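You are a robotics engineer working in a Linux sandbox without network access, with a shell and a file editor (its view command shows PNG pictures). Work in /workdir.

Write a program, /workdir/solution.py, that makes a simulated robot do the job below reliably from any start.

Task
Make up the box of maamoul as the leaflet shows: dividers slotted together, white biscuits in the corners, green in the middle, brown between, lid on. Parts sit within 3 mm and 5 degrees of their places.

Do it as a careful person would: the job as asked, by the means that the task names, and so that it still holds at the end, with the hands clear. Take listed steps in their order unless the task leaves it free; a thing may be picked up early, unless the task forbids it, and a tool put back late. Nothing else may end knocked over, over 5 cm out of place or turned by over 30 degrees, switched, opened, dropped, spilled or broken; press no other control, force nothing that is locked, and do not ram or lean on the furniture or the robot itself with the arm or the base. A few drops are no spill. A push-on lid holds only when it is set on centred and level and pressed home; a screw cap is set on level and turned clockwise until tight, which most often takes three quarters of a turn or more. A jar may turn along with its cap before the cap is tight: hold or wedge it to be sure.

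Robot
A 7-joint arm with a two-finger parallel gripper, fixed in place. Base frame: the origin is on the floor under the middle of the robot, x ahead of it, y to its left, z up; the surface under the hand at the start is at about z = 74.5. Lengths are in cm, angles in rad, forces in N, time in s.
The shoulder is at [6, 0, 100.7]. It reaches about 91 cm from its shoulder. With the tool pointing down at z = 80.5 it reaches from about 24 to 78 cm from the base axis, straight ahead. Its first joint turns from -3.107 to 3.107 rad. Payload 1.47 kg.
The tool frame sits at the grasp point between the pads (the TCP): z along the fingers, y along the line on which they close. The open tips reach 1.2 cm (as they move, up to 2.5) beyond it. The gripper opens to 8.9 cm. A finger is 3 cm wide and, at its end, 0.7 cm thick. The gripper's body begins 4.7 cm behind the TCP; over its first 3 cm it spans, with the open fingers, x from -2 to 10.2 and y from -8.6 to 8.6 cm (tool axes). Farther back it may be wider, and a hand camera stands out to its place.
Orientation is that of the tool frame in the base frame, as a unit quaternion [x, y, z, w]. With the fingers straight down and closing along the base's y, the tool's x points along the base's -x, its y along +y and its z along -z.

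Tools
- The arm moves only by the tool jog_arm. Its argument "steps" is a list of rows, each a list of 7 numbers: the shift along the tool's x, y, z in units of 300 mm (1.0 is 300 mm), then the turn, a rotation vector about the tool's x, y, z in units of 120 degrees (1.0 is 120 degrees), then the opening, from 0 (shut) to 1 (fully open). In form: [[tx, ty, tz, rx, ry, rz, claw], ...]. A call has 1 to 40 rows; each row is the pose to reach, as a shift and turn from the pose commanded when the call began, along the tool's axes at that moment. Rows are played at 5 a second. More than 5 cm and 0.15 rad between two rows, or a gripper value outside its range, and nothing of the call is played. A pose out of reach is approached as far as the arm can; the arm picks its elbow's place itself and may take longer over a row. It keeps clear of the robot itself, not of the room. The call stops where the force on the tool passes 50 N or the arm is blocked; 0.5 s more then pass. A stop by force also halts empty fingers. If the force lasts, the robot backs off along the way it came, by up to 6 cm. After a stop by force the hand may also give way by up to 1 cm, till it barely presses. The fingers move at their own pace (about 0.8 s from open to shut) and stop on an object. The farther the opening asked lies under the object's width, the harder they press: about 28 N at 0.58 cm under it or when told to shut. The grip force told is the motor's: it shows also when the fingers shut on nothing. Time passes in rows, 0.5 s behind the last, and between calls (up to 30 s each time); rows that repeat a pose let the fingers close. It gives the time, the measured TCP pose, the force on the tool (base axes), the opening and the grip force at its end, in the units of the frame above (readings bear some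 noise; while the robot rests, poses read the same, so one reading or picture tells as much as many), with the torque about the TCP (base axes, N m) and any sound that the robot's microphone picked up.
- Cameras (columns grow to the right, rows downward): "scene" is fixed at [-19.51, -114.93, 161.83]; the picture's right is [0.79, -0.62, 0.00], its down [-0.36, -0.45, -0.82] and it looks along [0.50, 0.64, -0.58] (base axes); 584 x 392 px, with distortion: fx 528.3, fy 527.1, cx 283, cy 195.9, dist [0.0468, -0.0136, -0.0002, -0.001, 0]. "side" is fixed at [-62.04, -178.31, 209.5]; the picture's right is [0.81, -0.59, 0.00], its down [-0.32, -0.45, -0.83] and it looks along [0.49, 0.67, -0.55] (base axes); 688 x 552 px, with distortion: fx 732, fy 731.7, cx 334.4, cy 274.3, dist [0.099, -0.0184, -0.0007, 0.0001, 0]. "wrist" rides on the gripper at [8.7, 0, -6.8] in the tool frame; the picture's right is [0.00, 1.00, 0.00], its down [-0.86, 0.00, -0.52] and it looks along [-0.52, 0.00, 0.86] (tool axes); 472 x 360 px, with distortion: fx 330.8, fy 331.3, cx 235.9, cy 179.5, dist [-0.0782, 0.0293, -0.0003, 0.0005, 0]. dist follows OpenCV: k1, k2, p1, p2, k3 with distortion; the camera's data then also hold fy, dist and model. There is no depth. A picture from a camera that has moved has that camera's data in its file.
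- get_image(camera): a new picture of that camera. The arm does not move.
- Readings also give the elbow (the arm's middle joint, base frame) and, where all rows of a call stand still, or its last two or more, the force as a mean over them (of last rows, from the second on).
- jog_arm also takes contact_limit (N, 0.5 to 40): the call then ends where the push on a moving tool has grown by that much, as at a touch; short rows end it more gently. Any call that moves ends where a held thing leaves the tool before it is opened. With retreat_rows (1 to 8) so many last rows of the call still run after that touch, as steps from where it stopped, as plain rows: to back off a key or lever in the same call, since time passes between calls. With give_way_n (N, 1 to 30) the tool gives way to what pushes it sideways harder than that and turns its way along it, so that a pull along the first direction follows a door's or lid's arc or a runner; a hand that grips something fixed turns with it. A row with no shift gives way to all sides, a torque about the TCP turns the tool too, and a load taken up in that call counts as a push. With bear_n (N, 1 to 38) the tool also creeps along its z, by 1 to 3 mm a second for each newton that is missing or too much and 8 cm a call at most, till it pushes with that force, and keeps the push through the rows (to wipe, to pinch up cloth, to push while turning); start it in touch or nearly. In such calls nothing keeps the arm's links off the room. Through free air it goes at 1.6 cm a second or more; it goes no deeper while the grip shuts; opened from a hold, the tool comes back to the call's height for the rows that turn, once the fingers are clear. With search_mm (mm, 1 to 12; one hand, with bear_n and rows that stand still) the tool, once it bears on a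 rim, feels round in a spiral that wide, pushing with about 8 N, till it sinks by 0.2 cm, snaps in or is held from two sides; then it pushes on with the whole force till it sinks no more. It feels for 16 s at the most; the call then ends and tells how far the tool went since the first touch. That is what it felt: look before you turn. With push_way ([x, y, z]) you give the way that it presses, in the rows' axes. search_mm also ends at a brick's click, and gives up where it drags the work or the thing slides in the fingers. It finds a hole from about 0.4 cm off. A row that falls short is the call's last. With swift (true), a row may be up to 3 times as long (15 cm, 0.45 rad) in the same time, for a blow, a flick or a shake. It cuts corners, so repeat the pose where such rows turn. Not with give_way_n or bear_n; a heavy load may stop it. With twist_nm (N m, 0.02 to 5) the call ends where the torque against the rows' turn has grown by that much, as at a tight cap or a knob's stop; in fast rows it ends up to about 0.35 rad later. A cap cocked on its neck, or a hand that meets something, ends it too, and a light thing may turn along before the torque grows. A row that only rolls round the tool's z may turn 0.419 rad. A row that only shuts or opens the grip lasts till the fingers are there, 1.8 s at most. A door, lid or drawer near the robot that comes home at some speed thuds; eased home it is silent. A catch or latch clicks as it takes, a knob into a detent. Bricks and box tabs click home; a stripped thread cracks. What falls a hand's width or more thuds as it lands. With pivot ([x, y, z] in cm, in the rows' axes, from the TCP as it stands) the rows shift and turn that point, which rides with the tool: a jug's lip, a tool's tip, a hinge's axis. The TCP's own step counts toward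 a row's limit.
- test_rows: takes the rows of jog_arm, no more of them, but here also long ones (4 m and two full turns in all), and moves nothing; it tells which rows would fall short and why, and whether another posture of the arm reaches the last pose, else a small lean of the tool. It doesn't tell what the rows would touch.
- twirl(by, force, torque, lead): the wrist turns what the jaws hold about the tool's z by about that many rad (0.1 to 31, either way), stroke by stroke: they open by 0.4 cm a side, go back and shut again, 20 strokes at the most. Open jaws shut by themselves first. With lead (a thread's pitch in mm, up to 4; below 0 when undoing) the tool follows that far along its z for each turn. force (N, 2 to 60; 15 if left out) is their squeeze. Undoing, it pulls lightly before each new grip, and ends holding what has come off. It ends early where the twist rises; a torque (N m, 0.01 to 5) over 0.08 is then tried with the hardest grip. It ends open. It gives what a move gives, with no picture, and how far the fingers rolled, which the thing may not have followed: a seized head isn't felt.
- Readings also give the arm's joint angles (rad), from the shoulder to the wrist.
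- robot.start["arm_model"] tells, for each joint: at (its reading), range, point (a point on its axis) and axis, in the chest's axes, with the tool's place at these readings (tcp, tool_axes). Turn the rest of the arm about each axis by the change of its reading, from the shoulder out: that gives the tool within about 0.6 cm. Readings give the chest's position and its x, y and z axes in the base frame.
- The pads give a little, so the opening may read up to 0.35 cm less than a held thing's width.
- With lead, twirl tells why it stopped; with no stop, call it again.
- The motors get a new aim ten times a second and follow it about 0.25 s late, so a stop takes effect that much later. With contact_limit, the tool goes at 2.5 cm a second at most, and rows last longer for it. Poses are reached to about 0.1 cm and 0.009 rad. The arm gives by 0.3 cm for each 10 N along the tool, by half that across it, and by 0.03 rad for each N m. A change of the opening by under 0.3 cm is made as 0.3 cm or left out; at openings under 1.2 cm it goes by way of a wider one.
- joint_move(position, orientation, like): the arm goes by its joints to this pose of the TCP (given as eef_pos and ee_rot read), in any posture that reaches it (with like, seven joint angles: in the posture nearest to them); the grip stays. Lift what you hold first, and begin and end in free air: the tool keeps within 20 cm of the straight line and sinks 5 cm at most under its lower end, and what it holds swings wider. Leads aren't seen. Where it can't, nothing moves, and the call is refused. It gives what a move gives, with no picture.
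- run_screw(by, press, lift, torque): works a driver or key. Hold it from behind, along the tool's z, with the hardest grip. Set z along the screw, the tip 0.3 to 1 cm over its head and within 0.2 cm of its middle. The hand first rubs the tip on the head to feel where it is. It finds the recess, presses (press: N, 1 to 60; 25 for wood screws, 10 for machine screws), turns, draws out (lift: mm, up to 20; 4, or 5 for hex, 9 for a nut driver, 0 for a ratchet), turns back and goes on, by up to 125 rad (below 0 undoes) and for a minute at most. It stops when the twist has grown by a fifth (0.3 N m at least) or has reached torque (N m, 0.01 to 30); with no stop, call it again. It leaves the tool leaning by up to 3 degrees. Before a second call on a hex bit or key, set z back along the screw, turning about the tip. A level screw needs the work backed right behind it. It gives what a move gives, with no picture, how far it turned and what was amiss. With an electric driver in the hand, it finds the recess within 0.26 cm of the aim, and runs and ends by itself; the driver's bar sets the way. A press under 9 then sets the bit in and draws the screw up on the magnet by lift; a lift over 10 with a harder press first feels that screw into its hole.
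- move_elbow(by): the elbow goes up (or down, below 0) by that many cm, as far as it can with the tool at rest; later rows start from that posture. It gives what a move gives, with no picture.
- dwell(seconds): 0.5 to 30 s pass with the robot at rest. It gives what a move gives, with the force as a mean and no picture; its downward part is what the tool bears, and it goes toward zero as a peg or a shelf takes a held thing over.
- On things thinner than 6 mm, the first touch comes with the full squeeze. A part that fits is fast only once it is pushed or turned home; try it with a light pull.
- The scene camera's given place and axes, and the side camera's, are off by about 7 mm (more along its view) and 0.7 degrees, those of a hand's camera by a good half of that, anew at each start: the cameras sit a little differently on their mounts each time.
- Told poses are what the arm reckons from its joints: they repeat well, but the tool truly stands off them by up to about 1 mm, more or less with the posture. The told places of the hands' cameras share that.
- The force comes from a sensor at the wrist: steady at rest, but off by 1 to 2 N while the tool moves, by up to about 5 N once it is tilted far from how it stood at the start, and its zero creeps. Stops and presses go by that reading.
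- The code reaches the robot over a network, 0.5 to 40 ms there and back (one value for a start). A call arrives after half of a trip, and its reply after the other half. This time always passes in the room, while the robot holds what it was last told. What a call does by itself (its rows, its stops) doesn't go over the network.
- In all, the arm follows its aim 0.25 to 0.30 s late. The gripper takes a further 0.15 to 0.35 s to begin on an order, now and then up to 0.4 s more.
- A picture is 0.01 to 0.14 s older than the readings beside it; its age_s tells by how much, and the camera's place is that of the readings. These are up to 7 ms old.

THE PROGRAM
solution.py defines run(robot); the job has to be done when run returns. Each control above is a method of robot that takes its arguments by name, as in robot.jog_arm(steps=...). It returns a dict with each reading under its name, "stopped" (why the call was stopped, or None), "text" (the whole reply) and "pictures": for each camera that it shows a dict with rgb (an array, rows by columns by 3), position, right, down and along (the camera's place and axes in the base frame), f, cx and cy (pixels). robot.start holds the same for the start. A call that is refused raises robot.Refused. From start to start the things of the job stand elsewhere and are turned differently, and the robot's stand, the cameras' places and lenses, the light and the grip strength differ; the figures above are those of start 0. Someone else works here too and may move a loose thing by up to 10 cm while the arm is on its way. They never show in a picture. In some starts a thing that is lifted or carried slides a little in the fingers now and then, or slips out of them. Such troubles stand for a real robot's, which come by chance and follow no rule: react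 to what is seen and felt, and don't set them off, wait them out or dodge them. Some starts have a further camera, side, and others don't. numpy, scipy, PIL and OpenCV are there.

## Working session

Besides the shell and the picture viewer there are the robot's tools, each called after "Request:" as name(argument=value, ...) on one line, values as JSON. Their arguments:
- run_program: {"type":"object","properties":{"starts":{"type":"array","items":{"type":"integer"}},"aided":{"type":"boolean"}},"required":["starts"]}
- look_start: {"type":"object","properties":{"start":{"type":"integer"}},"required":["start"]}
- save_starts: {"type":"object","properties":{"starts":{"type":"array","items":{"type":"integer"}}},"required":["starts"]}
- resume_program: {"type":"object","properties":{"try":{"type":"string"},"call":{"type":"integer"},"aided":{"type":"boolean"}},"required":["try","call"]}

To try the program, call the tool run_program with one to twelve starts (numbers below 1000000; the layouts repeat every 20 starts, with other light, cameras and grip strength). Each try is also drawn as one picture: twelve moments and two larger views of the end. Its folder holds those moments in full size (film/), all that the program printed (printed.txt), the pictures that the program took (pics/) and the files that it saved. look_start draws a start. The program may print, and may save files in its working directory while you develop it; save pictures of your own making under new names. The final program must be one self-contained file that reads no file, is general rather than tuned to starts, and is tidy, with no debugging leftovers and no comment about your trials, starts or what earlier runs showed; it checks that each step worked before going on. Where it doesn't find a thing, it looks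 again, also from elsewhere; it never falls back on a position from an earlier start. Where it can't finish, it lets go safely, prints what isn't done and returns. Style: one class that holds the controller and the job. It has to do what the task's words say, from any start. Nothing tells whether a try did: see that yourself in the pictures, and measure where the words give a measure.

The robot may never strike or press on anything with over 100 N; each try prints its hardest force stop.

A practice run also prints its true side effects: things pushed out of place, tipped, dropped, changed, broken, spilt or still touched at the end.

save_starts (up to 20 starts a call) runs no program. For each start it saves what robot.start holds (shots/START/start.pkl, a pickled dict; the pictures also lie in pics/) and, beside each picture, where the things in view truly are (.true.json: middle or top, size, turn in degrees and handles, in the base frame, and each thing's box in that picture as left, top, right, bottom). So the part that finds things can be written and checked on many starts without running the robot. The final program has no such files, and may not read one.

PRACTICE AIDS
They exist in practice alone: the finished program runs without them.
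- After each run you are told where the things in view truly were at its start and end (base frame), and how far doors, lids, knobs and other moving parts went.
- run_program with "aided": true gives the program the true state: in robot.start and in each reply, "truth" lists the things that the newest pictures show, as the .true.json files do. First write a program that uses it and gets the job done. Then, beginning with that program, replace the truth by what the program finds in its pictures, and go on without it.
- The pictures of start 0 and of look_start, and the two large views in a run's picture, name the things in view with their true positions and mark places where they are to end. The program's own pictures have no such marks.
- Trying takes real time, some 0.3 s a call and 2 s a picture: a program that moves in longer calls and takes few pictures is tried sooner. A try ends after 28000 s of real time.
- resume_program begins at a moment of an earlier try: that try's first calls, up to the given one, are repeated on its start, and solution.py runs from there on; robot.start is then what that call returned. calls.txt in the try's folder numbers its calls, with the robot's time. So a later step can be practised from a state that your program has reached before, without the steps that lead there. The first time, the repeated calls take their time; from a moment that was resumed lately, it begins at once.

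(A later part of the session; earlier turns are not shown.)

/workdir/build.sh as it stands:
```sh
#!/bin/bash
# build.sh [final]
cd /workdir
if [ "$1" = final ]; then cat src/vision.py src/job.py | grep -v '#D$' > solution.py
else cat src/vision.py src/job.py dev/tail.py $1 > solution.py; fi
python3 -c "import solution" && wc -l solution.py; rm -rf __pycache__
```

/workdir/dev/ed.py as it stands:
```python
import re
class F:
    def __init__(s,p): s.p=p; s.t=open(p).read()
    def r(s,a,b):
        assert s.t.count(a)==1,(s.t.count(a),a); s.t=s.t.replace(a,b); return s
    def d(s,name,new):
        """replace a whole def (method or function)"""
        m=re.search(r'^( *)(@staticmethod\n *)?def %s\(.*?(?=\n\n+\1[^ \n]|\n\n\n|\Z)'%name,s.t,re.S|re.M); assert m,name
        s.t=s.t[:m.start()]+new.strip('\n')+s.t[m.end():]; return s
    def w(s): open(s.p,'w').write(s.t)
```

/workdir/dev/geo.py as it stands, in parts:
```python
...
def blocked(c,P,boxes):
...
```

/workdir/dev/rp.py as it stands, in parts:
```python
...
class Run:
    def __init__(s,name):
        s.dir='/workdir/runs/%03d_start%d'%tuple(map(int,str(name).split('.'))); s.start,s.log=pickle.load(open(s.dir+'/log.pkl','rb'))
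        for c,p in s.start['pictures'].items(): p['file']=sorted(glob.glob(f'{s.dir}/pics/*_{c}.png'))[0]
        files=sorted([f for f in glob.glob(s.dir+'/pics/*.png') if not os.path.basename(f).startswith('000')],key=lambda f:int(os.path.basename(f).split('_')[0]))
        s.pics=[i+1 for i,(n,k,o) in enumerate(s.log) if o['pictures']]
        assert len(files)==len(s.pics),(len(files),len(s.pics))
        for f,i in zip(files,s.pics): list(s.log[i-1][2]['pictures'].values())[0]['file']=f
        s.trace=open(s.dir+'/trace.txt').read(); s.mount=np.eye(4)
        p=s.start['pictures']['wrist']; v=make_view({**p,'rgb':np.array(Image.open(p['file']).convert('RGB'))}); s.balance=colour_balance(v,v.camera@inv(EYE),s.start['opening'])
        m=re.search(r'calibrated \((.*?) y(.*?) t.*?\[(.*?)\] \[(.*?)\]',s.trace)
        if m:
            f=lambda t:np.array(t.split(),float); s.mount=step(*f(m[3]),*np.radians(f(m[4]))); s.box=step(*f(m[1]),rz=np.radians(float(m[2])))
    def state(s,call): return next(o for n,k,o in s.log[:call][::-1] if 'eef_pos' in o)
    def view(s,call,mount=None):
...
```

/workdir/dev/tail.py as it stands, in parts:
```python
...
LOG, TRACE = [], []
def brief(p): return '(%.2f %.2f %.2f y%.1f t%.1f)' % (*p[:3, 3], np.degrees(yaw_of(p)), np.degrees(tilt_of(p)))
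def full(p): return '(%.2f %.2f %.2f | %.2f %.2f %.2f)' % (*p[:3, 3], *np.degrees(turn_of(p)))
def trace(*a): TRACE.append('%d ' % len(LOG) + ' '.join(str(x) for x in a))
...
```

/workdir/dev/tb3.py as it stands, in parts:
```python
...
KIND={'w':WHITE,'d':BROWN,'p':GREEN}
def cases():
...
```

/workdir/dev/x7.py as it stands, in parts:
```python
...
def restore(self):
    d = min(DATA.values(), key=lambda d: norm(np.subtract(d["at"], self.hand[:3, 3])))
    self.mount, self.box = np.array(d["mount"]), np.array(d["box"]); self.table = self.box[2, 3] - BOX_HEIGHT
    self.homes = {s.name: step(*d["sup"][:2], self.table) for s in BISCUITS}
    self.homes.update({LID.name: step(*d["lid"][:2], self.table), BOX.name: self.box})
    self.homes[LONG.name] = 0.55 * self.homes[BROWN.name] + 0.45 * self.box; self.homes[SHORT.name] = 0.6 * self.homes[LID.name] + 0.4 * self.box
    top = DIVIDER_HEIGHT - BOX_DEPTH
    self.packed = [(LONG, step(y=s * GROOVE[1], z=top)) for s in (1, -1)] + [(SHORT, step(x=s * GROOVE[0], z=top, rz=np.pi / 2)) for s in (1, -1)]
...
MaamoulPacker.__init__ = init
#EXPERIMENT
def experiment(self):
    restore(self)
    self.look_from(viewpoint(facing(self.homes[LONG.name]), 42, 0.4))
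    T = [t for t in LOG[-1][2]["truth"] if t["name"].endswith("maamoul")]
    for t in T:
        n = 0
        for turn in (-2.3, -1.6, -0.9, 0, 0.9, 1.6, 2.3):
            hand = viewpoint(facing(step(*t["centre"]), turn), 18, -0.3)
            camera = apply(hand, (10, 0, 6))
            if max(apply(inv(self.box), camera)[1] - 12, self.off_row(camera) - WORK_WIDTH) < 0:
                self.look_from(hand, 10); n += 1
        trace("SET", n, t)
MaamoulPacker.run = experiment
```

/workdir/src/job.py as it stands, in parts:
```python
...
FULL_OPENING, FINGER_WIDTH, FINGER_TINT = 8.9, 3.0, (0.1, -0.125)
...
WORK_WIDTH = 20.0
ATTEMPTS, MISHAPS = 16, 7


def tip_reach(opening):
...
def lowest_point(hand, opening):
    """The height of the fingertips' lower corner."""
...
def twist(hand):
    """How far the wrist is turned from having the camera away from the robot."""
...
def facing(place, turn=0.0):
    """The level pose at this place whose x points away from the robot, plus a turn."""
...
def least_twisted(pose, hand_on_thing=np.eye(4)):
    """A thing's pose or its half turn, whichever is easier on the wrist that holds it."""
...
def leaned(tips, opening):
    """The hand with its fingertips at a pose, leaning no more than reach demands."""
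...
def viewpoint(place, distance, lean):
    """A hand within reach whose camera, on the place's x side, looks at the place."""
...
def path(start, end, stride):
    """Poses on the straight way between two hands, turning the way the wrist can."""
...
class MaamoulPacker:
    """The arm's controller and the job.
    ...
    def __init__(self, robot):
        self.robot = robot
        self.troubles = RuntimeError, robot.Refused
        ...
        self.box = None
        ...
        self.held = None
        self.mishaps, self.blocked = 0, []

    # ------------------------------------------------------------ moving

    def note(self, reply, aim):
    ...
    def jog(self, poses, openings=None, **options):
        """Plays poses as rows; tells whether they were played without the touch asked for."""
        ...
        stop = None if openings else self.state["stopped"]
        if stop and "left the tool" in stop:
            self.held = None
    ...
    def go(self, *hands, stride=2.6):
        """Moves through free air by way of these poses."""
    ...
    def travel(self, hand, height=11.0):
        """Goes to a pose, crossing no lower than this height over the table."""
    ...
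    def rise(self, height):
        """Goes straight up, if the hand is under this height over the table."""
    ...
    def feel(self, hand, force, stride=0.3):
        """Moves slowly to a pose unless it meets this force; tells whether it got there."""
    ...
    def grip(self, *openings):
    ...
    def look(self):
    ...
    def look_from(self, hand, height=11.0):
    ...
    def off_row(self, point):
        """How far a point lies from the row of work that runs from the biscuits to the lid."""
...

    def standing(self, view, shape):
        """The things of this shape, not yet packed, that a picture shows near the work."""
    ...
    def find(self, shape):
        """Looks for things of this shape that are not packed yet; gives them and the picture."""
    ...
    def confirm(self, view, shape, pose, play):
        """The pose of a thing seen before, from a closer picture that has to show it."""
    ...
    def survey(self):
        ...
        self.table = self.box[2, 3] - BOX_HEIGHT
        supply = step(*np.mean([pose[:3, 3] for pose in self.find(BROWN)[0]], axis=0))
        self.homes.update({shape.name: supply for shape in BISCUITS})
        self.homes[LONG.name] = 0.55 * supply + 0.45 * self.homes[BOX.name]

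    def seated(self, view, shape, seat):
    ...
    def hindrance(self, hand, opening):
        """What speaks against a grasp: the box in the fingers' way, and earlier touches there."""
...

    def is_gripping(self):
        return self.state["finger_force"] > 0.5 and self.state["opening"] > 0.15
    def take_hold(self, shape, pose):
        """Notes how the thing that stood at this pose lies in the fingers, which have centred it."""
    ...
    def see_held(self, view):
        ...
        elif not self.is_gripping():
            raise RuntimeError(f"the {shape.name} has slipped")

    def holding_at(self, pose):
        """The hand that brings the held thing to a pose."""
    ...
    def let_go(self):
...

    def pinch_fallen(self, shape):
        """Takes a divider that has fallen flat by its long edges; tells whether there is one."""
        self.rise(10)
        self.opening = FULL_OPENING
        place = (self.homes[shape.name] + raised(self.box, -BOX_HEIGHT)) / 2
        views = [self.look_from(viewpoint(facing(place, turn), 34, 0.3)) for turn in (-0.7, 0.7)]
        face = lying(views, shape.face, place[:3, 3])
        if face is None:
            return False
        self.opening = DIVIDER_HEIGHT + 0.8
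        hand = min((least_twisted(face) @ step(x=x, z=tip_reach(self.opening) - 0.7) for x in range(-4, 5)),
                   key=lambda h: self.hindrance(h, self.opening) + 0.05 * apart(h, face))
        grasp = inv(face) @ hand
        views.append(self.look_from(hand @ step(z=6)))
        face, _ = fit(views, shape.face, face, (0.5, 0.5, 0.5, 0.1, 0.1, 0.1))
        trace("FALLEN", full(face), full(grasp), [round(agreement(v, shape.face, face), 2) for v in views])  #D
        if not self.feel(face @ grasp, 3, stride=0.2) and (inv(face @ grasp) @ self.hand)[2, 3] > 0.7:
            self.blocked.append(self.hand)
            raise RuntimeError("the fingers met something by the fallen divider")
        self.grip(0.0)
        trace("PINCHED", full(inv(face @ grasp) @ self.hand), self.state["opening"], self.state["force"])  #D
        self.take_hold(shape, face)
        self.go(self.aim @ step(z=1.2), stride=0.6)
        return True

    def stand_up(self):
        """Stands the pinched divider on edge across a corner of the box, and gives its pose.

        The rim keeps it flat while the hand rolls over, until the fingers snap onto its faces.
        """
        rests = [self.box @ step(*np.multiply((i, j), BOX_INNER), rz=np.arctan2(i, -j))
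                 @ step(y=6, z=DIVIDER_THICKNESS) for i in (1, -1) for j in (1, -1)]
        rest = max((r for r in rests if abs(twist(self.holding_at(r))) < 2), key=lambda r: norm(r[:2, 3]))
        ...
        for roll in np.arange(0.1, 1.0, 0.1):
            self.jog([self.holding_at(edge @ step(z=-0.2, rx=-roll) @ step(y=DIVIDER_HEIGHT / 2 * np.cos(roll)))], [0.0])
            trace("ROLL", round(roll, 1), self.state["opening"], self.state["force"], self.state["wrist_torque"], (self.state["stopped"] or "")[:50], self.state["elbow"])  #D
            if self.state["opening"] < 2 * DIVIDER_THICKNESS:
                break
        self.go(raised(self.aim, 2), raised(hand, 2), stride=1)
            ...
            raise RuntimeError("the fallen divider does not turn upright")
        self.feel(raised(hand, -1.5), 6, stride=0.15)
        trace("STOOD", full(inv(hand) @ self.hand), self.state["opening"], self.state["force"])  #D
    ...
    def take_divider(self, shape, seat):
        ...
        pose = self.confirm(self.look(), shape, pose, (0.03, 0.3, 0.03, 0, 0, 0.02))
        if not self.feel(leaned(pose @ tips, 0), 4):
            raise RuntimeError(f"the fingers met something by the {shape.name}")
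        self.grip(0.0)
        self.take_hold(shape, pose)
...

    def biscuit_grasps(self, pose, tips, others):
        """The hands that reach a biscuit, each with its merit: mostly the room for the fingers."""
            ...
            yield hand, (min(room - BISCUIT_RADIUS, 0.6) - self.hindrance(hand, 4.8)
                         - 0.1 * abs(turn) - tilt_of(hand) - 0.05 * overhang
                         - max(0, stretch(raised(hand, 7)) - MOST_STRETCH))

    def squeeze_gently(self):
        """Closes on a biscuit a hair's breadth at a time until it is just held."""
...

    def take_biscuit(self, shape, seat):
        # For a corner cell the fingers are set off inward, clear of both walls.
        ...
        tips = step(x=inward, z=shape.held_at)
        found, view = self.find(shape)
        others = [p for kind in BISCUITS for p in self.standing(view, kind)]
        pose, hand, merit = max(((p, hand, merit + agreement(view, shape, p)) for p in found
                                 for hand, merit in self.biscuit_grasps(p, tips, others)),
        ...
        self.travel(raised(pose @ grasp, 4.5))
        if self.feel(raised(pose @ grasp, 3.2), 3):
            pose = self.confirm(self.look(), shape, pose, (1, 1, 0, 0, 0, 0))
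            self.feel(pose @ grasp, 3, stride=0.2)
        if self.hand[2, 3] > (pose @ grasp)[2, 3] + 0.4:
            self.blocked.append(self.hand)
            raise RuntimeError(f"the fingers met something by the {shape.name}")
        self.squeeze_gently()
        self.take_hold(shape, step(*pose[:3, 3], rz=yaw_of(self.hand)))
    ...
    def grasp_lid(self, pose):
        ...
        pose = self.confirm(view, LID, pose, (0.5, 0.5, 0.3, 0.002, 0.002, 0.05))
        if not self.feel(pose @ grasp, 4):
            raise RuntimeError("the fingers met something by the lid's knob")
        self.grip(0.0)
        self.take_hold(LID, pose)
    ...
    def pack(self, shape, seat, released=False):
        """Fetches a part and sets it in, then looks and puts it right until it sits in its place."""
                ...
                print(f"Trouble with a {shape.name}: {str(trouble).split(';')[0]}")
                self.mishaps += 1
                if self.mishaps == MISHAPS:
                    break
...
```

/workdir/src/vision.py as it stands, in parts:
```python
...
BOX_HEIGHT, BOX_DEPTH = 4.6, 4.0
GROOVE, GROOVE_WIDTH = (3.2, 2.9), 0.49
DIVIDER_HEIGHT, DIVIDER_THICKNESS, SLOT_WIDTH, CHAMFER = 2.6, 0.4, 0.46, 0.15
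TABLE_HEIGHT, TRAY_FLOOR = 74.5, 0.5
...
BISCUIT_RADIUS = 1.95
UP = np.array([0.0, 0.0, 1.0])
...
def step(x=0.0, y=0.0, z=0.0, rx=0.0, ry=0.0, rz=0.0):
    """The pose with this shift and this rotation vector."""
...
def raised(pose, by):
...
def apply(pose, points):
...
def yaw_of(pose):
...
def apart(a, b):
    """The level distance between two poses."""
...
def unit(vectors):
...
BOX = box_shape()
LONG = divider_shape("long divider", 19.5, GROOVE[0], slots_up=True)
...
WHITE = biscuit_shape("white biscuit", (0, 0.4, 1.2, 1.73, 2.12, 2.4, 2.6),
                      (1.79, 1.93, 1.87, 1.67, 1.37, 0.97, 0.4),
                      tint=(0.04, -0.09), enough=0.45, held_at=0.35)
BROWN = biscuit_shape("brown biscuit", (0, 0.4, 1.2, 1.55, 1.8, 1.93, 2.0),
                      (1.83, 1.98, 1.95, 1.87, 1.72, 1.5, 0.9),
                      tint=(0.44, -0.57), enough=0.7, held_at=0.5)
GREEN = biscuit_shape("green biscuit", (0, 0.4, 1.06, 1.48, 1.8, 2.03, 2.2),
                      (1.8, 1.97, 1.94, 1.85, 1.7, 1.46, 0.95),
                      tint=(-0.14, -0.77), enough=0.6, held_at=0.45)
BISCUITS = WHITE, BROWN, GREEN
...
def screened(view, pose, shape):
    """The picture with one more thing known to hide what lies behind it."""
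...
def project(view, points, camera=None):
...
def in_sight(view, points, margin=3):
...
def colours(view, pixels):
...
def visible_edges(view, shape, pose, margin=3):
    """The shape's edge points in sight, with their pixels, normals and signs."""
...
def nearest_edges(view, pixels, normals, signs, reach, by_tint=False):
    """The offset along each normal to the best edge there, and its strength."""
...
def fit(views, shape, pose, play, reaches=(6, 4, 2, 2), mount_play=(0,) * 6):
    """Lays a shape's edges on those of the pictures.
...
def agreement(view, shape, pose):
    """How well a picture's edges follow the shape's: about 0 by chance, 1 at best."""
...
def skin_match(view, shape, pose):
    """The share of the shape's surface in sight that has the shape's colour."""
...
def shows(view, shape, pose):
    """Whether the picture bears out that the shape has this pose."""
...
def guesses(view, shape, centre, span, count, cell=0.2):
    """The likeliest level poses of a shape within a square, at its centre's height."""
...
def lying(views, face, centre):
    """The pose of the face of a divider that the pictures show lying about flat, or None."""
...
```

View /workdir/v/s.png

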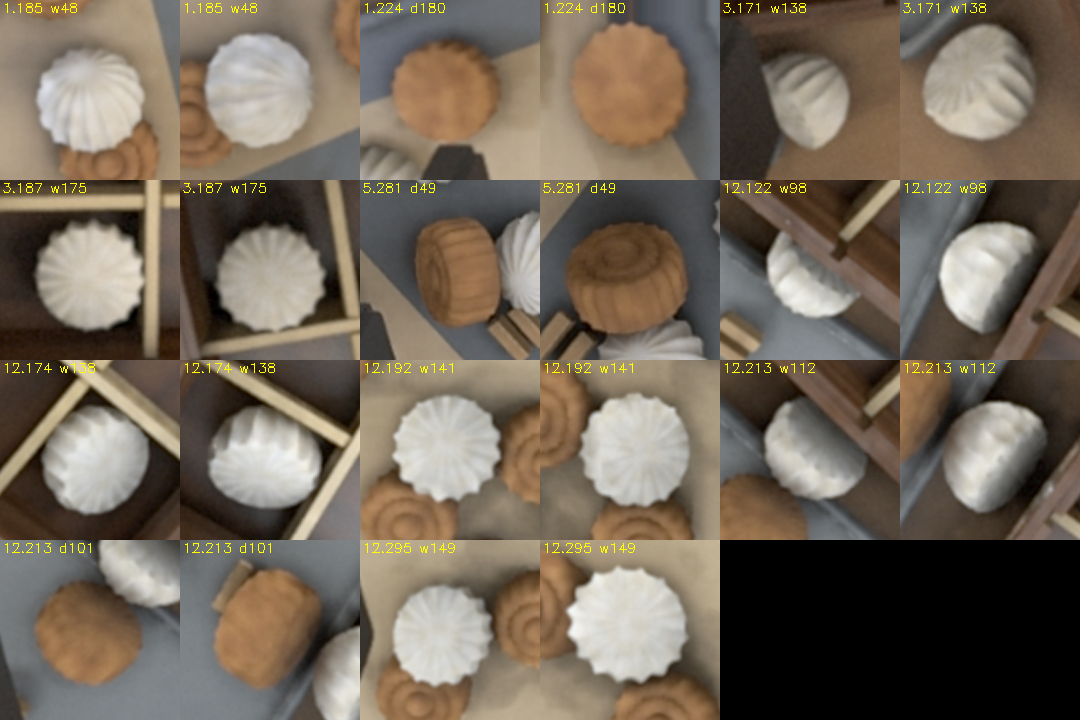

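```bash
cd /workdir && sed -i "s|        assert len(files)==len(s.pics),(len(files),len(s.pics))|        files=files[-len(s.pics):]|" dev/rp.py && python3 dev/tb3.py
```

```text
12 19 7 w 138 | 12 34 7 w 26 | 12 46 5 w 112 | 12 61 7 w 149 | 12 78 7 d 16 | 12 93 7 d 0 | 12 108 7 d 0 | 12 120 5 d 101 | 12 132 5 p 0 | 5 19 7 w 16 | 5 34 7 w 24 | 5 46 5 w 0 | 5 52 2 w 0 | 5 66 6 d 0 | 5 79 6 d 49 | 5 92 6 d 13 | 5 100 3 d 0 | 5 110 4 p 151 | 3 19 7 w 32 | 3 35 7 w 138 | 3 50 7 w 138 | 3 65 7 w 0 | 3 78 6 d 0 | 3 93 7 d 16 | 3 108 7 d 0 | 3 121 6 d 0 | 3 134 6 p 27 | 
```

View /workdir/v/s.png

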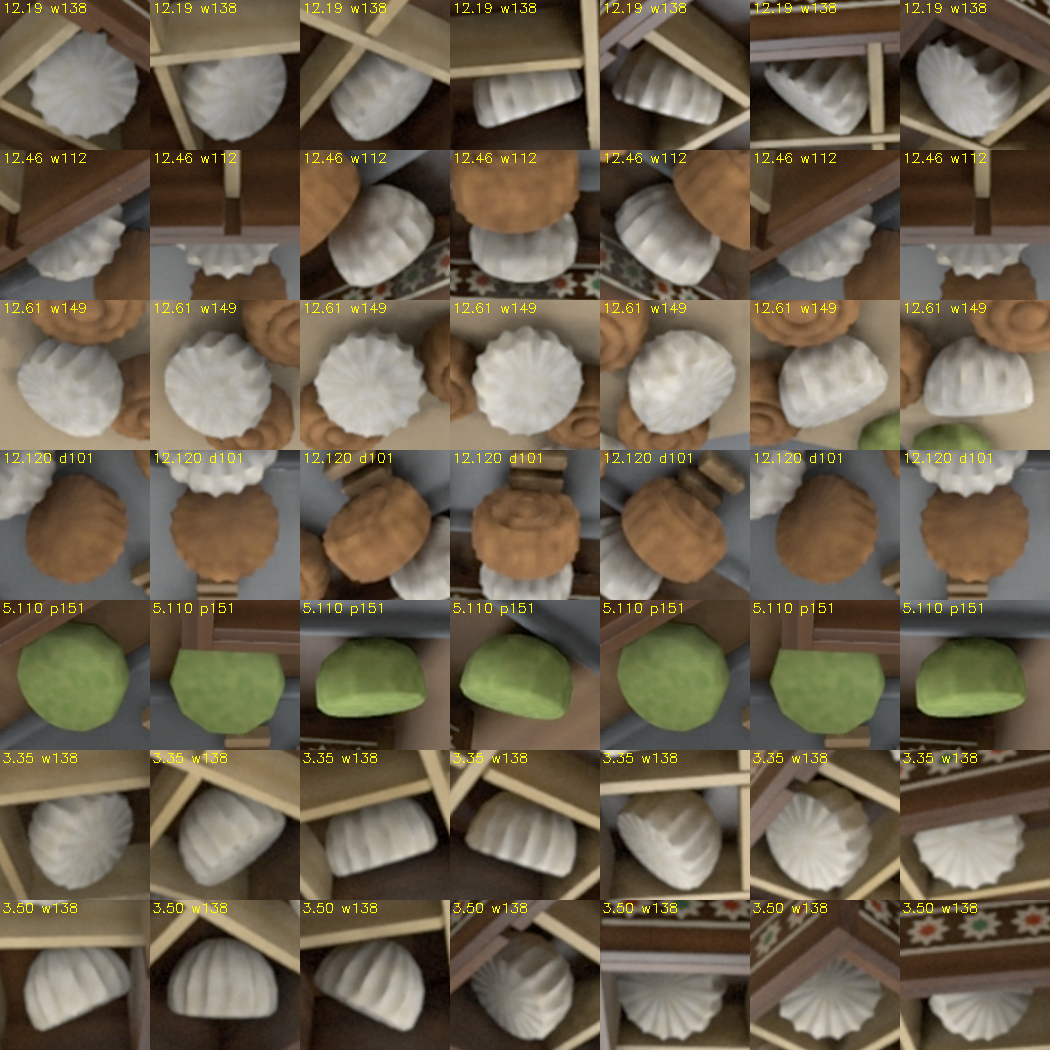

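```bash
cd /workdir && cat > dev/tb4.py <<'E'
exec(open('/workdir/dev/tb3.py').read().split("if __name__==")[0])
from multiprocessing import Pool
cv2.setNumThreads(1)
def closeness(view,shape,pose):
    _,px,n,sg=visible_edges(view,shape,pose)
    if not len(px): return 0
    off,st=nearest_edges(view,px,n,sg,5,True)
    return np.sum(np.clip(st/12,0,1)/(1+(off/1.2)**2))/max(len(px),shape.least)
def work(c):
    s,call,views,t=c; shape=KIND[t['name'][0]]; mid=step(*np.add(t['centre'],[.3,-.3,.3]))
    out=[];t0=time.time()
    for tilt,n in ((0,1),(1.1,5),(2.1,5),(3.14,1)):
        for k in range(n):
            p=mid@step(rz=2*np.pi*k/n)@step(ry=tilt)@step(z=-shape.height/2)
            p=fit(views,shape,p,(1,1,1,.4,.4,0),(18,14,10,7,5,4,3,3))[0]
            out.append((np.mean([closeness(v,shape,p) for v in views]),np.mean([agreement(v,shape,p) for v in views]),np.degrees(np.arccos(p[2,2])),norm(apply(p,UP*shape.height/2)-t['centre'])))
    a=max(out); b=max(out,key=lambda o:o[1]); alt=[o for o in out if abs(o[2]-t['tilt'])>40]+[(0,0,0)]
    return f"{s}.{call} n{len(views)} {t['name'][0]}{t['tilt']}: close {a[2]:.0f} ({a[0]:.2f} vs {max(alt)[0]:.2f}) agr {b[2]:.0f} ({b[1]:.2f} vs {max(o[1] for o in alt):.2f}) off {a[3]:.2f}", t['tilt'],a[2],b[2],time.time()-t0
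with Pool() as p: res=p.map(work,list(cases()))
for r in res: print(r[0])
print(len(res),'bad by closeness',sum(abs(r[1]-r[2])>25 for r in res),'by agreement',sum(abs(r[1]-r[3])>25 for r in res),np.mean([r[4] for r in res]))
E
OMP_NUM_THREADS=1 python3 dev/tb4.py
```

```text
12.19 n7 w138: close 141 (0.72 vs 0.52) agr 141 (0.67 vs 0.57) off 0.31
12.34 n7 w26: close 23 (0.63 vs 0.54) agr 23 (0.81 vs 0.77) off 0.19
12.46 n5 w112: close 113 (0.51 vs 0.48) agr 58 (0.55 vs 0.55) off 0.25
12.61 n7 w149: close 151 (0.63 vs 0.50) agr 151 (0.86 vs 0.77) off 0.15
12.78 n7 d16: close 163 (0.72 vs 0.72) agr 163 (0.89 vs 0.89) off 0.14
12.93 n7 d0: close 177 (0.71 vs 0.71) agr 3 (0.77 vs 0.76) off 0.22
12.108 n7 d0: close 179 (0.65 vs 0.65) agr 179 (0.67 vs 0.67) off 0.24
12.120 n5 d101: close 78 (0.60 vs 0.45) agr 101 (0.80 vs 0.68) off 0.31
12.132 n5 p0: close 4 (0.78 vs 0.70) agr 3 (0.96 vs 0.94) off 0.13
5.19 n7 w16: close 14 (0.55 vs 0.52) agr 14 (0.62 vs 0.61) off 0.23
5.34 n7 w24: close 14 (0.56 vs 0.56) agr 14 (0.79 vs 0.76) off 0.16
5.46 n5 w0: close 6 (0.64 vs 0.61) agr 5 (0.81 vs 0.77) off 0.14
5.52 n2 w0: close 3 (0.76 vs 0.69) agr 50 (0.80 vs 0.80) off 0.19
5.66 n6 d0: close 179 (0.49 vs 0.49) agr 1 (0.56 vs 0.55) off 0.29
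5.79 n6 d49: close 48 (0.68 vs 0.67) agr 48 (0.86 vs 0.85) off 0.18
5.92 n6 d13: close 13 (0.68 vs 0.66) agr 13 (0.82 vs 0.81) off 0.18
5.100 n3 d0: close 3 (0.90 vs 0.90) agr 3 (0.95 vs 0.95) off 0.20
5.110 n4 p151: close 155 (0.70 vs 0.57) agr 155 (0.90 vs 0.80) off 0.20
3.19 n7 w32: close 27 (0.55 vs 0.50) agr 26 (0.81 vs 0.73) off 0.28
3.35 n7 w138: close 142 (0.60 vs 0.52) agr 143 (0.75 vs 0.58) off 0.30
3.50 n7 w138: close 137 (0.59 vs 0.57) agr 138 (0.75 vs 0.62) off 0.38
3.65 n7 w0: close 10 (0.51 vs 0.50) agr 89 (0.75 vs 0.75) off 0.19
3.78 n6 d0: close 178 (0.77 vs 0.77) agr 172 (0.87 vs 0.87) off 0.17
3.93 n7 d16: close 164 (0.68 vs 0.68) agr 164 (0.89 vs 0.89) off 0.18
3.108 n7 d0: close 179 (0.71 vs 0.71) agr 179 (0.83 vs 0.83) off 0.17
3.121 n6 d0: close 176 (0.69 vs 0.69) agr 176 (0.73 vs 0.73) off 0.15
3.134 n6 p27: close 15 (0.64 vs 0.61) agr 16 (0.84 vs 0.80) off 0.26
27 bad by closeness 8 by agreement 9 1.1139567074952301
```

```bash
cd /workdir && cat > dev/tb5.py <<'E'
exec(open('/workdir/dev/tb4.py').read().split("def work")[0])
def prof(views,pose):
    circle=np.exp(2j*np.pi*np.arange(24)/24)
    rings=apply(pose,[[(r*c.real,r*c.imag,1.9) for c in circle] for r in np.arange(.1,1.51,.1)])
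    out=[np.median(np.log(colours(v,project(v,rings)).mean(2)+1),axis=1) for v in views if unit(apply(inv(pose),v.camera[:3,3]))[2]>.5]
    if not out: return 'unseen'
    m=np.mean(out,0); return np.round(100*(m-m.mean())).astype(int), round(100*np.std(np.diff(m,2)),1)
C=[c for c in cases() if c[3]['name'][0]=='d']
R=Run('22.1'); i=R.pics.index(224); V=[R.view(R.pics[i-1]),R.view(224)]; C.append((1,224,V,[t for t in V[1].truth if t['tilt']==180][0]))
for s,call,views,t in C:
    mid=step(*t['centre']); out=[]
    for k in range(8 if 5<t['tilt']<175 else 1):
        p=fit(views,BROWN,mid@step(rz=np.pi*k/4)@step(ry=np.radians(t['tilt']))@step(z=-1),(1,1,1,.4,.4,0) if s!=1 else (1,1,.1,0,0,0),(14,10,7,5,4,3,3))[0]
        if abs(np.degrees(np.arccos(p[2,2]))-t['tilt'])<10: out.append((np.mean([closeness(v,BROWN,p) for v in views]),k,p))
    p=max(out)[2]; print(s,call,t['tilt'],'top',prof(views,p),'base',prof(views,p@step(z=1.9,rx=np.pi)))
E
python3 dev/tb5.py | sed 's/array//; s/,  */ /g'
```

```text
12 78 16 top (([ 15 14 10 5 -6 -27 -16 3 9 11 1 -15 -16 2 10]) 13.2) base unseen
12 93 0 top (([ 15 11 8 2 -8 -23 -16 -1 7 8 3 -8 -9 0 11]) 8.3) base unseen
12 108 0 top (([ 13 12 9 3 -8 -22 -14 -1 9 9 4 -7 -9 -4 6]) 8.0) base unseen
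12 120 101 top (([ 16 12 8 6 5 1 -2 4 1 -1 1 -16 -18 -10 -7]) 8.4) base (array([-3 -5 -4 -2 0 0 2 2 -1 -3 1 2 4 4 6]) 2.1)
5 66 0 top (([  6 7 9 9 0 -7 -8 1 8 5 0 -6 -11 -11 -2]) 5.9) base unseen
5 79 49 top (([  8 8 9 6 -2 -22 -11 1 7 7 6 -9 -14 -2 9]) 12.1) base unseen
5 92 13 top (([  8 9 10 7 -4 -23 -13 0 6 5 -1 -10 -4 3 6]) 10.0) base unseen
5 100 0 top (([  9 8 8 5 -4 -12 -16 -5 5 6 0 -5 -3 1 4]) 6.0) base unseen
3 78 0 top (([  9 8 8 5 -5 -18 -16 -2 6 8 3 -7 -6 1 7]) 7.5) base unseen
3 93 16 top (([ 13 11 9 7 -4 -23 -14 2 8 6 2 -12 -11 1 5]) 11.3) base unseen
3 108 0 top (([ 12 11 9 5 -6 -16 -14 -1 5 7 0 -8 -10 -1 7]) 6.7) base unseen
3 121 0 top (([ 10 9 7 3 -4 -14 -11 0 4 4 -2 -6 -4 1 3]) 5.6) base unseen
1 224 180 top unseen base (([ 5 6 7 6 3 1 -2 -4 -5 -4 -4 -4 -3 -1 0]) 1.2)
```

```bash
cd /workdir
cat > dev/tb6.py <<'E'
exec(open('/workdir/dev/rp.py').read().split("if __name")[0])
from multiprocessing import Pool
cv2.setNumThreads(1)
KIND={'w':WHITE,'d':BROWN,'p':GREEN}
def work(s):
    R=Run(f'22.{s}'); rows=[]
    calls=sorted({int(m[1]) for m in re.finditer(r'(\d+) found \w+ biscuit',R.trace)})[3:]
    for c in calls:
        v=R.view(c); eye,al=v.camera[:3,3],v.camera[:3,2]; d=(75-eye[2])/al[2]
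        for k,shape in KIND.items():
            T=[t for t in v.truth if t['name'].endswith('maamoul') and t['name'][0]==k]
            P=[fit([v],shape,g,(1,1,.2,0,0,0))[0] for g in guesses(v,shape,eye+d*al,24+d,20)]
            sc=[(round(agreement(v,shape,p),2),round(skin_match(v,shape,p),2),int(shows(v,shape,p))) for p in P]
            near=lambda p,t:norm(project(v,apply(p,[UP]))-project(v,np.array([t['centre']])))<14
            for t in T:
                if t['tilt']>20 and in_sight(v,np.array([t['centre']]),20)[0]: rows.append(('T',s,k,t['tilt'],max([x for p,x in zip(P,sc) if near(p,t)]+[(0,0,0)])))
            rows+=[('F',s,k,c,x) for p,x in zip(P,sc) if x[1]>.6 and x[0]>.3 and not any(norm(project(v,apply(p,[UP]))-project(v,np.array([t['centre']])))<25 for t in T)]
    return rows,len(calls)
with Pool() as p: res=p.map(work,(1,3,5,12))
rows=sum((r for r,_ in res),[]); print('views',sum(n for _,n in res))
import itertools
for key,g in itertools.groupby(sorted(r for r in rows if r[0]=='T'),lambda r:r[1:4]): print(key,[x[4] for x in g][:4])
for k in KIND: print('false',k,sorted([r[4][0] for r in rows if r[0]=='F' and r[2]==k])[::-1][:25], sum(r[0]=='F' and r[2]==k for r in rows))
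E
OMP_NUM_THREADS=1 python3 dev/tb6.py
```

```text
views 28
(1, 'd', 180) [(0.96, 1.0, 1)]
(1, 'w', 34) [(0.87, 1.0, 1)]
(1, 'w', 46) [(0.91, 1.0, 1)]
(1, 'w', 47) [(0.86, 1.0, 1), (0.91, 1.0, 0)]
(1, 'w', 48) [(0.9, 1.0, 0), (0.91, 1.0, 0)]
(3, 'w', 24) [(0.79, 1.0, 0)]
(5, 'd', 38) [(0.73, 0.88, 1), (0.75, 0.83, 1), (0.81, 0.88, 1)]
(5, 'd', 49) [(0.94, 0.83, 1), (0.94, 0.92, 1)]
(12, 'd', 101) [(0.65, 1.0, 0), (0.66, 1.0, 0), (0.67, 1.0, 0), (0.68, 1.0, 0)]
(12, 'w', 26) [(0.82, 1.0, 0)]
(12, 'w', 27) [(0.84, 1.0, 0), (0.85, 1.0, 0), (0.86, 1.0, 1), (0.87, 1.0, 1)]
(12, 'w', 28) [(0.84, 1.0, 0), (0.86, 1.0, 0)]
(12, 'w', 98) [(0.8, 1.0, 0), (0.85, 1.0, 0), (0.85, 1.0, 0)]
(12, 'w', 112) [(0.36, 0.92, 0), (0.37, 0.92, 0), (0.39, 0.92, 0), (0.39, 0.92, 0)]
(12, 'w', 141) [(0.88, 1.0, 0)]
(12, 'w', 142) [(0.88, 1.0, 0), (0.88, 1.0, 0)]
(12, 'w', 147) [(0.87, 1.0, 1)]
(12, 'w', 148) [(0.92, 1.0, 1)]
false w [0.42, 0.4, 0.4, 0.4, 0.39, 0.39, 0.39, 0.39, 0.38, 0.38, 0.38, 0.37, 0.37, 0.37, 0.37, 0.37, 0.36, 0.36, 0.36, 0.36, 0.36, 0.36, 0.35, 0.35, 0.35] 52
false d [0.33] 1
false p [] 0
```

```bash
cd /workdir && python3 - <<'E'
import sys; sys.path.insert(0,'dev')
from ed import F
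v=F('src/vision.py')
v.r('''def shows(view, shape, pose):''','''def is_ringed(view, pose):
    """Whether the rings on a brown biscuit's top show, which its foot lacks."""
    rings = apply(pose, [circle(r, 1.9, 24) for r in np.linspace(0.1, 1.5, 15)])
    light = np.median(np.log(colours(view, project(view, rings)).mean(2) + 1), axis=1)
    return np.diff(light, 2).std() > 0.035


def shows(view, shape, pose):''')
v.r('''def box_shape():''','''def circle(radius, z, count):
    angles = 2 * np.pi * np.arange(count) / count
    return np.c_[radius * np.cos(angles), radius * np.sin(angles), np.full(count, z)]


def box_shape():''')
v.r('''    circle = np.exp(2j * np.pi * np.arange(48) / 48)
    cloud = np.array([(r * c.real, r * c.imag, z) for z, r in zip(heights, radii) for c in circle])
    skin = np.array([(r * c.real, r * c.imag, 1.3) for r in (0.7, 1.4) for c in circle[::4]])
''','''    cloud = np.vstack([circle(r, z, 48) for z, r in zip(heights, radii)])
    skin = np.vstack([circle(r, 1.3, 12) for r in (0.7, 1.4)])
''')
v.r('''    circle = np.exp(2j * np.pi * np.arange(64) / 64)
    rings = apply(pose, [[(r * c.real, r * c.imag, z) for c in circle]
                         for r, z in ((1.37, 2.1), (1.55, 1.85), (1.7, 1.6))])
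''','''    rings = apply(pose, [circle(r, z, 64) for r, z in ((1.37, 2.1), (1.55, 1.85), (1.7, 1.6))])
''')
v.r('''def skin_match(view, shape, pose):''','''def closeness(view, shape, pose):
    """The share of a biscuit's outline that has an edge of the picture right on it."""
    _, pixels, normals, signs = visible_edges(view, shape, pose)
    if not len(pixels):
        return 0.0
    offsets, strength = nearest_edges(view, pixels, normals, signs, 5, by_tint=True)
    match = np.clip(strength / 12, 0, 1) / (1 + (offsets / 1.2) ** 2)
    return match.sum() / max(len(match), shape.least)


def skin_match(view, shape, pose):''')
v.r('''def hidden(eye, points, blocks):''','''def varied(record, **changes):
    return SimpleNamespace(**{**vars(record), **changes})


def hidden(eye, points, blocks):''')
v.r('whole = SimpleNamespace(**vars(box))','whole = varied(box)')
v.r('return SimpleNamespace(**{**vars(view), "screens": view.screens + [(pose, shape.blocks)]})','return varied(view, screens=view.screens + [(pose, shape.blocks)])')
v.r('shifted = SimpleNamespace(**{**vars(view), "camera": view.camera @ step(*change[6:])})','shifted = varied(view, camera=view.camera @ step(*change[6:]))')
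v.t=v.t.rstrip('\n')+'''


def tumbled(views, shape, middle):
    """The pose of a biscuit that may lie any way up, from slanted pictures all round it, or None."""
    def merit(pose):
        return np.mean([closeness(view, shape, pose) for view in views]) + 0.01 * pose[2, 2]

    rough = [middle @ step(rz=2.4 * i) @ step(ry=np.arccos(1 - i / 8)) @ step(z=-1) for i in range(17)]
    pose = max((fit(views, shape, p, (1, 1, 1, 0.4, 0.4, 0), (24, 18, 14, 10, 7, 5, 4, 3, 3))[0]
                for p in rough), key=merit)
    if merit(pose) < 0.4:
        return None
    if shape is not BROWN:
        return pose
    # Its outline is much the same either way up, so the end that shows best decides.
    flip = step(z=1.9, rx=np.pi)
    view, end = max(((view, end) for view in views for end in (pose, pose @ flip)),
                    key=lambda pair: unit((inv(pair[1]) @ pair[0].camera)[:3, 3])[2])
    return end if is_ringed(view, end) else end @ flip
'''
v.w()
E
cat > dev/tb7.py <<'E'
exec(open('/workdir/dev/tb3.py').read().split("if __name__==")[0])
from multiprocessing import Pool
cv2.setNumThreads(1)
def work(c):
    s,call,views,t=c; shape=KIND[t['name'][0]]; rng=np.random.default_rng(call); out=[]
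    for k in range(3):
        p=tumbled(views,shape,step(*np.add(t['centre'][:2],rng.normal(0,.3,2)),76.3))
        out.append(None if p is None else (round(np.degrees(np.arccos(p[2,2]))),round(apply(p,UP*shape.height/2)[2]-t['centre'][2],1)))
    return f"{s}.{call} n{len(views)} {t['name'][0]}{t['tilt']}: {out}"
with Pool() as p: print('\n'.join(p.map(work,list(cases()))))
E
OMP_NUM_THREADS=1 python3 dev/tb7.py | tr -d ',[]'
```

```text
12.19 n7 w138: (141 0.2) (141 0.2) (141 0.2)
12.34 n7 w26: (23 0.2) (23 0.2) (23 0.2)
12.46 n5 w112: (113 0.2) (60 0.5) (113 0.2)
12.61 n7 w149: (151 0.1) (151 0.1) (151 0.1)
12.78 n7 d16: (17 -0.0) (17 -0.0) (17 -0.0)
12.93 n7 d0: (3 0.1) (4 0.1) (3 0.1)
12.108 n7 d0: (1 0.1) (0 0.1) (1 0.1)
12.120 n5 d101: (102 0.2) (102 0.2) (102 0.2)
12.132 n5 p0: (3 0.1) (3 0.1) (3 0.1)
5.19 n7 w16: (14 0.0) (14 0.0) (14 0.0)
5.34 n7 w24: (14 0.1) (13 0.1) (13 0.1)
5.46 n5 w0: (7 0.0) (6 0.0) (7 0.0)
5.52 n2 w0: (4 0.0) (4 0.0) (3 0.0)
5.66 n6 d0: (1 0.1) (1 0.1) (3 0.1)
5.79 n6 d49: (48 0.0) (48 0.0) (48 0.0)
5.92 n6 d13: (13 0.1) (13 0.1) (13 0.1)
5.100 n3 d0: (3 -0.0) (3 -0.0) (3 -0.0)
5.110 n4 p151: (155 0.1) (155 0.1) (155 0.1)
3.19 n7 w32: (26 0.2) (27 0.2) (26 0.2)
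3.35 n7 w138: (143 0.3) (143 0.3) (142 0.3)
3.50 n7 w138: (138 0.3) (138 0.3) (138 0.3)
3.65 n7 w0: (1 0.2) (1 0.2) (1 0.2)
3.78 n6 d0: (3 0.2) (3 0.2) (3 0.2)
3.93 n7 d16: (17 0.2) (17 0.2) (17 0.2)
3.108 n7 d0: (2 0.2) (2 0.2) (2 0.2)
3.121 n6 d0: (4 0.2) (4 0.2) (4 0.2)
3.134 n6 p27: (17 0.2) (17 0.3) (17 0.3)
```

```bash
cd /workdir && python3 - <<'E'
import sys; sys.path.insert(0,'dev')
from ed import F
j=F('src/job.py')
j.r('''        self.mishaps, self.blocked = 0, []

    # ---''','''        self.mishaps, self.blocked = 0, []
        self.upset = set()

    # ---''')
j.r('''    def standing(self, view, shape):''','''    def overhang(self, hand):
        """How far a hand's camera stands out toward the leaflet, or past the row of work."""
        camera = apply(hand, (10, 0, 6))
        return max(0, apply(inv(self.box), camera)[1] - 12, self.off_row(camera) - WORK_WIDTH)

    def standing(self, view, shape):''')
j.r('''        supply = step(*np.mean([pose[:3, 3] for pose in self.find(BROWN)[0]], axis=0))
        self.homes.update({shape.name: supply for shape in BISCUITS})
        self.homes[LONG.name] = 0.55 * supply + 0.45 * self.homes[BOX.name]
''','''        for shape in (LONG, BROWN):
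            found, _ = self.find(shape)
            self.homes[shape.name] = step(*np.mean(found, axis=0)[:2, 3], self.table + TRAY_FLOOR,
                                          rz=yaw_of(found[0]))
        self.homes[WHITE.name] = self.homes[GREEN.name] = self.homes[BROWN.name]
''')
j.r('''    def is_gripping(self):''','''    def reach(self, hand, slack=0.0):
        """Brings the open fingers down round a thing; a touch may stop them short by the slack."""
        if not self.feel(hand, 3, stride=0.25) and self.hand[2, 3] > hand[2, 3] + slack:
            self.blocked.append(self.hand)
            raise RuntimeError("the fingers met something on their way")

    def is_gripping(self):''')
j.d('pinch_fallen','''
    def pinch_fallen(self, shape):
        """Takes a divider that has fallen flat by its long edges; tells whether there is one."""
        self.rise(10)
        self.opening = FULL_OPENING
        place = (self.homes[shape.name] + raised(self.box, -BOX_HEIGHT)) / 2
        views = [self.look_from(viewpoint(facing(place, turn), 34, 0.3)) for turn in (-0.7, 0.7)]
        face = lying(views, shape.face, place[:3, 3])
        if face is None:
            return False
        self.opening = DIVIDER_HEIGHT + 0.8
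        tips = least_twisted(face)
        slope = np.arcsin(tips[2, 1])
        askew = slope - np.clip(slope, -0.25, 0.25)
        depth = 0.7 + abs(askew)
        hand = min((tips @ step(x=x, rx=-askew) @ step(z=tip_reach(self.opening) - depth)
                    for x in range(-4, 5)),
                   key=lambda h: self.hindrance(h, self.opening) + 0.05 * apart(h, face))
        grasp = inv(face) @ hand
        views.append(self.look_from(raised(hand, 6)))
        face, _ = fit(views, shape.face, face, (0.5, 0.5, 0.5, 0.1, 0.1, 0.1))
        trace("FALLEN", full(face), full(grasp), [round(agreement(v, shape.face, face), 2) for v in views])  #D
        self.reach(face @ grasp, 0.7)
        self.grip(0.0)
        trace("PINCHED", full(inv(face @ grasp) @ self.hand), self.state["opening"], self.state["force"])  #D
        self.take_hold(shape, face)
        self.go(raised(self.aim, 1.2), stride=0.6)
        return True
''')
j.r('@ step(y=6, z=DIVIDER_THICKNESS)','@ step(y=4.3, z=DIVIDER_THICKNESS)')
j.r('''            self.jog([self.holding_at(edge @ step(z=-0.2, rx=-roll) @ step(y=DIVIDER_HEIGHT / 2 * np.cos(roll)))], [0.0])
''','''            face = edge @ step(z=-0.2, rx=-roll) @ step(y=DIVIDER_HEIGHT / 2 * np.cos(roll))
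            self.jog([self.holding_at(face)], [0.0], contact_limit=20)
''')
j.r('''            if self.state["opening"] < 2 * DIVIDER_THICKNESS:
                break''','''            if self.state["opening"] < 2 * DIVIDER_THICKNESS or norm(self.state["force"]) > 25:
                break''')
j.r('self.feel(raised(hand, -1.5), 6, stride=0.15)','self.feel(raised(hand, -2), 6, stride=0.15)')
j.r('''        if not self.feel(leaned(pose @ tips, 0), 4):
            raise RuntimeError(f"the fingers met something by the {shape.name}")
''','''        self.reach(leaned(pose @ tips, 0))
''')
j.r('''        if not self.feel(pose @ grasp, 4):
            raise RuntimeError("the fingers met something by the lid's knob")
''','''        self.reach(pose @ grasp)
''')
j.r('''            camera = apply(hand, (10, 0, 6))
            overhang = max(0, apply(inv(self.box), camera)[1] - 12, self.off_row(camera) - WORK_WIDTH)
''','')
j.r('- 0.05 * overhang\n','- 0.05 * self.overhang(hand)\n')
j.r('''    def biscuit_grasps(self, pose, tips, others):''','''    def biscuits_in(self, view):
        return [pose for shape in BISCUITS for pose in self.standing(view, shape)]

    def biscuit_grasps(self, pose, tips, others):''')
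j.r('''    def take_biscuit(self, shape, seat):''','''    def find_tumbled(self, shape):
        """Looks all round a biscuit that may lie any way up; gives its pose and an overview."""
        places, overview = self.find(varied(shape, enough=0.5))
        for place in sorted(places, key=lambda p: apart(p, self.homes[LONG.name])):
            middle = raised(place, 1.3)
            hands = [viewpoint(facing(middle, turn), 18, -0.3) for turn in np.linspace(-2.3, 2.3, 7)]
            views = [overview] + [self.look_from(hand, 10) for hand in hands if not self.overhang(hand)]
            pose = tumbled([screened(view, self.box, BOX) for view in views], shape, middle)
            trace("TUMBLED", len(views), brief(place), pose is not None and brief(pose), [(t["centre"], t["tilt"]) for t in LOG[-1][2].get("truth") or [] if norm(t["centre"] - middle[:3, 3]) < 2.5])  #D
            if pose is not None:
                return pose, overview
        raise RuntimeError(f"it is not clear how the {shape.name} lies")

    def roll_upright(self, shape, pose, others):
        """Holds a tumbled biscuit like a wheel by its axle, and rolls it onto its foot on the tray."""
        axis, axle = pose[:3, 2], apply(pose, 0.7 * UP)
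        hand, _ = max(self.biscuit_grasps(step(*axle - 0.7 * UP), step(), others),
                      key=lambda choice: choice[1] - 4 * abs(axis @ choice[0][:3, 1]))
        lean = np.arctan2(axis @ hand[:3, 0], axis[2]) / 5

        def hand_at(place, lean):
            return leaned(place @ step(ry=min(lean, 0.3)) @ step(z=-0.5), 2 * BISCUIT_RADIUS)

        hand = hand_at(step(*axle, rz=yaw_of(hand)), lean)
        self.opening = 4.8
        self.travel(raised(hand, 5))
        self.reach(hand, 0.5)
        self.squeeze_gently()
        self.take_hold(shape, pose)
        tray = least_twisted(self.homes[LONG.name])
        start, end = (hand_at(tray @ step(x=x * np.sign(lean), z=2), -lean) for x in (2.2, -2.2))
        self.travel(raised(start, 2))
        self.reach(start, 0.5)
        self.feel(raised(end, tray[2, 3] + 0.2 - lowest_point(end, self.opening)), 5, stride=0.15)
        trace("ROLLED", round(lean, 2), round(twist(hand), 2), full(inv(end) @ self.hand), self.state["finger_force"], self.state["force"])  #D
        self.let_go()

    def find_upright(self, shape):
        """Like find, for a kind of biscuit of which one may have tumbled: that is set upright."""
        for _ in range(5):
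            pose, view = self.find_tumbled(shape)
            if pose[2, 2] > 0.98 and abs(pose[2, 3] - self.table - TRAY_FLOOR) < 0.3:
                return [step(*pose[:3, 3])], view
            self.roll_upright(shape, pose, self.biscuits_in(view))
        raise RuntimeError(f"the {shape.name} does not turn upright")

    def take_biscuit(self, shape, seat):''')
j.r('''        found, view = self.find(shape)
        others = [p for kind in BISCUITS for p in self.standing(view, kind)]
''','''        found, view = self.find_upright(shape) if shape.name in self.upset else self.find(shape)
        others = self.biscuits_in(view)
''')
j.r('''        if self.feel(raised(pose @ grasp, 3.2), 3):
            pose = self.confirm(self.look(), shape, pose, (1, 1, 0, 0, 0, 0))
            self.feel(pose @ grasp, 3, stride=0.2)
        if self.hand[2, 3] > (pose @ grasp)[2, 3] + 0.4:
            self.blocked.append(self.hand)
            raise RuntimeError(f"the fingers met something by the {shape.name}")
''','''        self.reach(raised(pose @ grasp, 3.2))
        pose = self.confirm(self.look(), shape, pose, (1, 1, 0, 0, 0, 0))
        self.reach(pose @ grasp, 0.4)
''')
j.r('''                self.mishaps += 1
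''','''                if self.mishaps or SLIP in str(trouble):
                    self.upset.add(shape.name)
                self.mishaps += 1
''')
j.r('if stop and "left the tool" in stop:','if stop and SLIP in stop:')
j.r('f"the {shape.name} has slipped"','f"the {shape.name} has {SLIP}"')
j.r('ATTEMPTS, MISHAPS = 16, 7\n','ATTEMPTS, MISHAPS = 16, 7\nSLIP = "left the tool"\n')
j.w()
t=open('dev/x7.py').read().split('#EXPERIMENT')[0]
t=t.replace('''    top = DIV''','''    self.homes[LONG.name] = min((step(49.5, 27.8, self.table + .5), step(35.15, 39.45, self.table + .5, rz=.8), step(36.5, 40.5, self.table + .5, rz=.785), step(47.9, 12.4, self.table + .5)), key=lambda p: abs(apart(p, self.homes[BROWN.name]) - 11.6) + apart(p, self.homes[LONG.name]))
    top = DIV''')
open('dev/x8.py','w').write(t+'''
def experiment(self):
    restore(self)
    for shape, (i, j) in PLAN:
        part = shape, step(*2 * np.array(GROOVE) * (i, j), -BOX_DEPTH, rz=np.pi / 2 - (0.66 * i * j if j else i * np.pi / 2))
        self.upset.add(shape.name)
        try: self.pack(*part); self.packed.append(part); trace("DONE", shape.name)
        except (RuntimeError, LookupError) as e: trace("FAILED", e)
MaamoulPacker.run = experiment
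MISHAPS = 3
PLAN = [(BROWN, (1, 0)), (BROWN, (0, 1)), (WHITE, (1, 1)), (WHITE, (1, -1)), (WHITE, (-1, 1)), (GREEN, (0, 0))]
print = lambda t: trace("PRINT", t[:60]) if "Traceback" not in t else __import__("builtins").print(t)
''')
E
./build.sh dev/x8.py
```

```text
1322 solution.py
```

Request:
resume_program(try="022_start12", call=295, aided=true)

```text
start 12: the program ran to its end; ended at 1895 s after 717 calls; force stops 0; side effects: none; picture: runs/026_start12/film.png
truly, at the start (base frame, cm): inlaid box middle [51.1, 27.4, 76.8], turned -47.0 degrees; long divider middle [33.4, 41.1, 76.3], turned 46.0 degrees; short divider middle [64.8, 13.2, 76.3], turned 31.0 degrees; long divider middle [36.9, 37.8, 76.3], turned 46.0 degrees; short divider middle [67.1, 9.3, 76.3], turned 31.0 degrees; walnut maamoul middle [15.2, 48.5, 76.3], turned -44.0 degrees; walnut maamoul middle [19.5, 44.3, 76.3], turned -7.0 degrees; walnut maamoul middle [20.4, 53.9, 76.3], turned 30.0 degrees; walnut maamoul middle [25.6, 59.2, 76.3], turned 67.0 degrees; date maamoul middle [23.7, 40.1, 76.0], turned -44.0 degrees; date maamoul middle [24.7, 49.7, 76.0], turned -7.0 degrees; date maamoul middle [29.0, 45.5, 76.0], turned 30.0 degrees; date maamoul middle [29.9, 55.0, 76.0], turned 67.0 degrees; pistachio maamoul middle [34.2, 50.8, 76.1], turned -44.0 degrees; inlaid box lid middle [73.6, -1.5, 76.6], turned 31.0 degrees; maamoul tray middle [28.4, 46.0, 75.1], turned -44.0 degrees
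truly, at the end (base frame, cm): inlaid box middle [51.2, 27.3, 76.8], turned -46.0 degrees; long divider middle [49.1, 25.3, 76.4], turned -46.0 degrees; short divider middle [53.4, 25.0, 76.4], turned 44.0 degrees; long divider middle [53.3, 29.3, 76.4], turned -46.0 degrees; short divider middle [49.0, 29.6, 76.4], turned 44.0 degrees; walnut maamoul middle [43.8, 28.2, 76.5], turned -48.0 degrees; walnut maamoul middle [51.3, 18.8, 76.4], turned 28.0 degrees; walnut maamoul middle [59.7, 26.6, 76.4], turned 162.0 degrees; walnut maamoul middle [38.0, 41.9, 76.3], turned -120.0 degrees; date maamoul middle [55.7, 22.7, 76.1], turned 141.0 degrees; date maamoul middle [24.3, 50.2, 76.0], turned -4.0 degrees; date maamoul middle [29.3, 45.8, 76.0], turned 31.0 degrees; date maamoul middle [55.4, 31.3, 76.1], turned 142.0 degrees; pistachio maamoul middle [51.2, 27.3, 76.2], turned -91.0 degrees; inlaid box lid middle [73.7, -1.6, 76.6], turned 31.0 degrees; divider tray middle [71.1, 2.7, 75.1], turned -59.0 degrees
```

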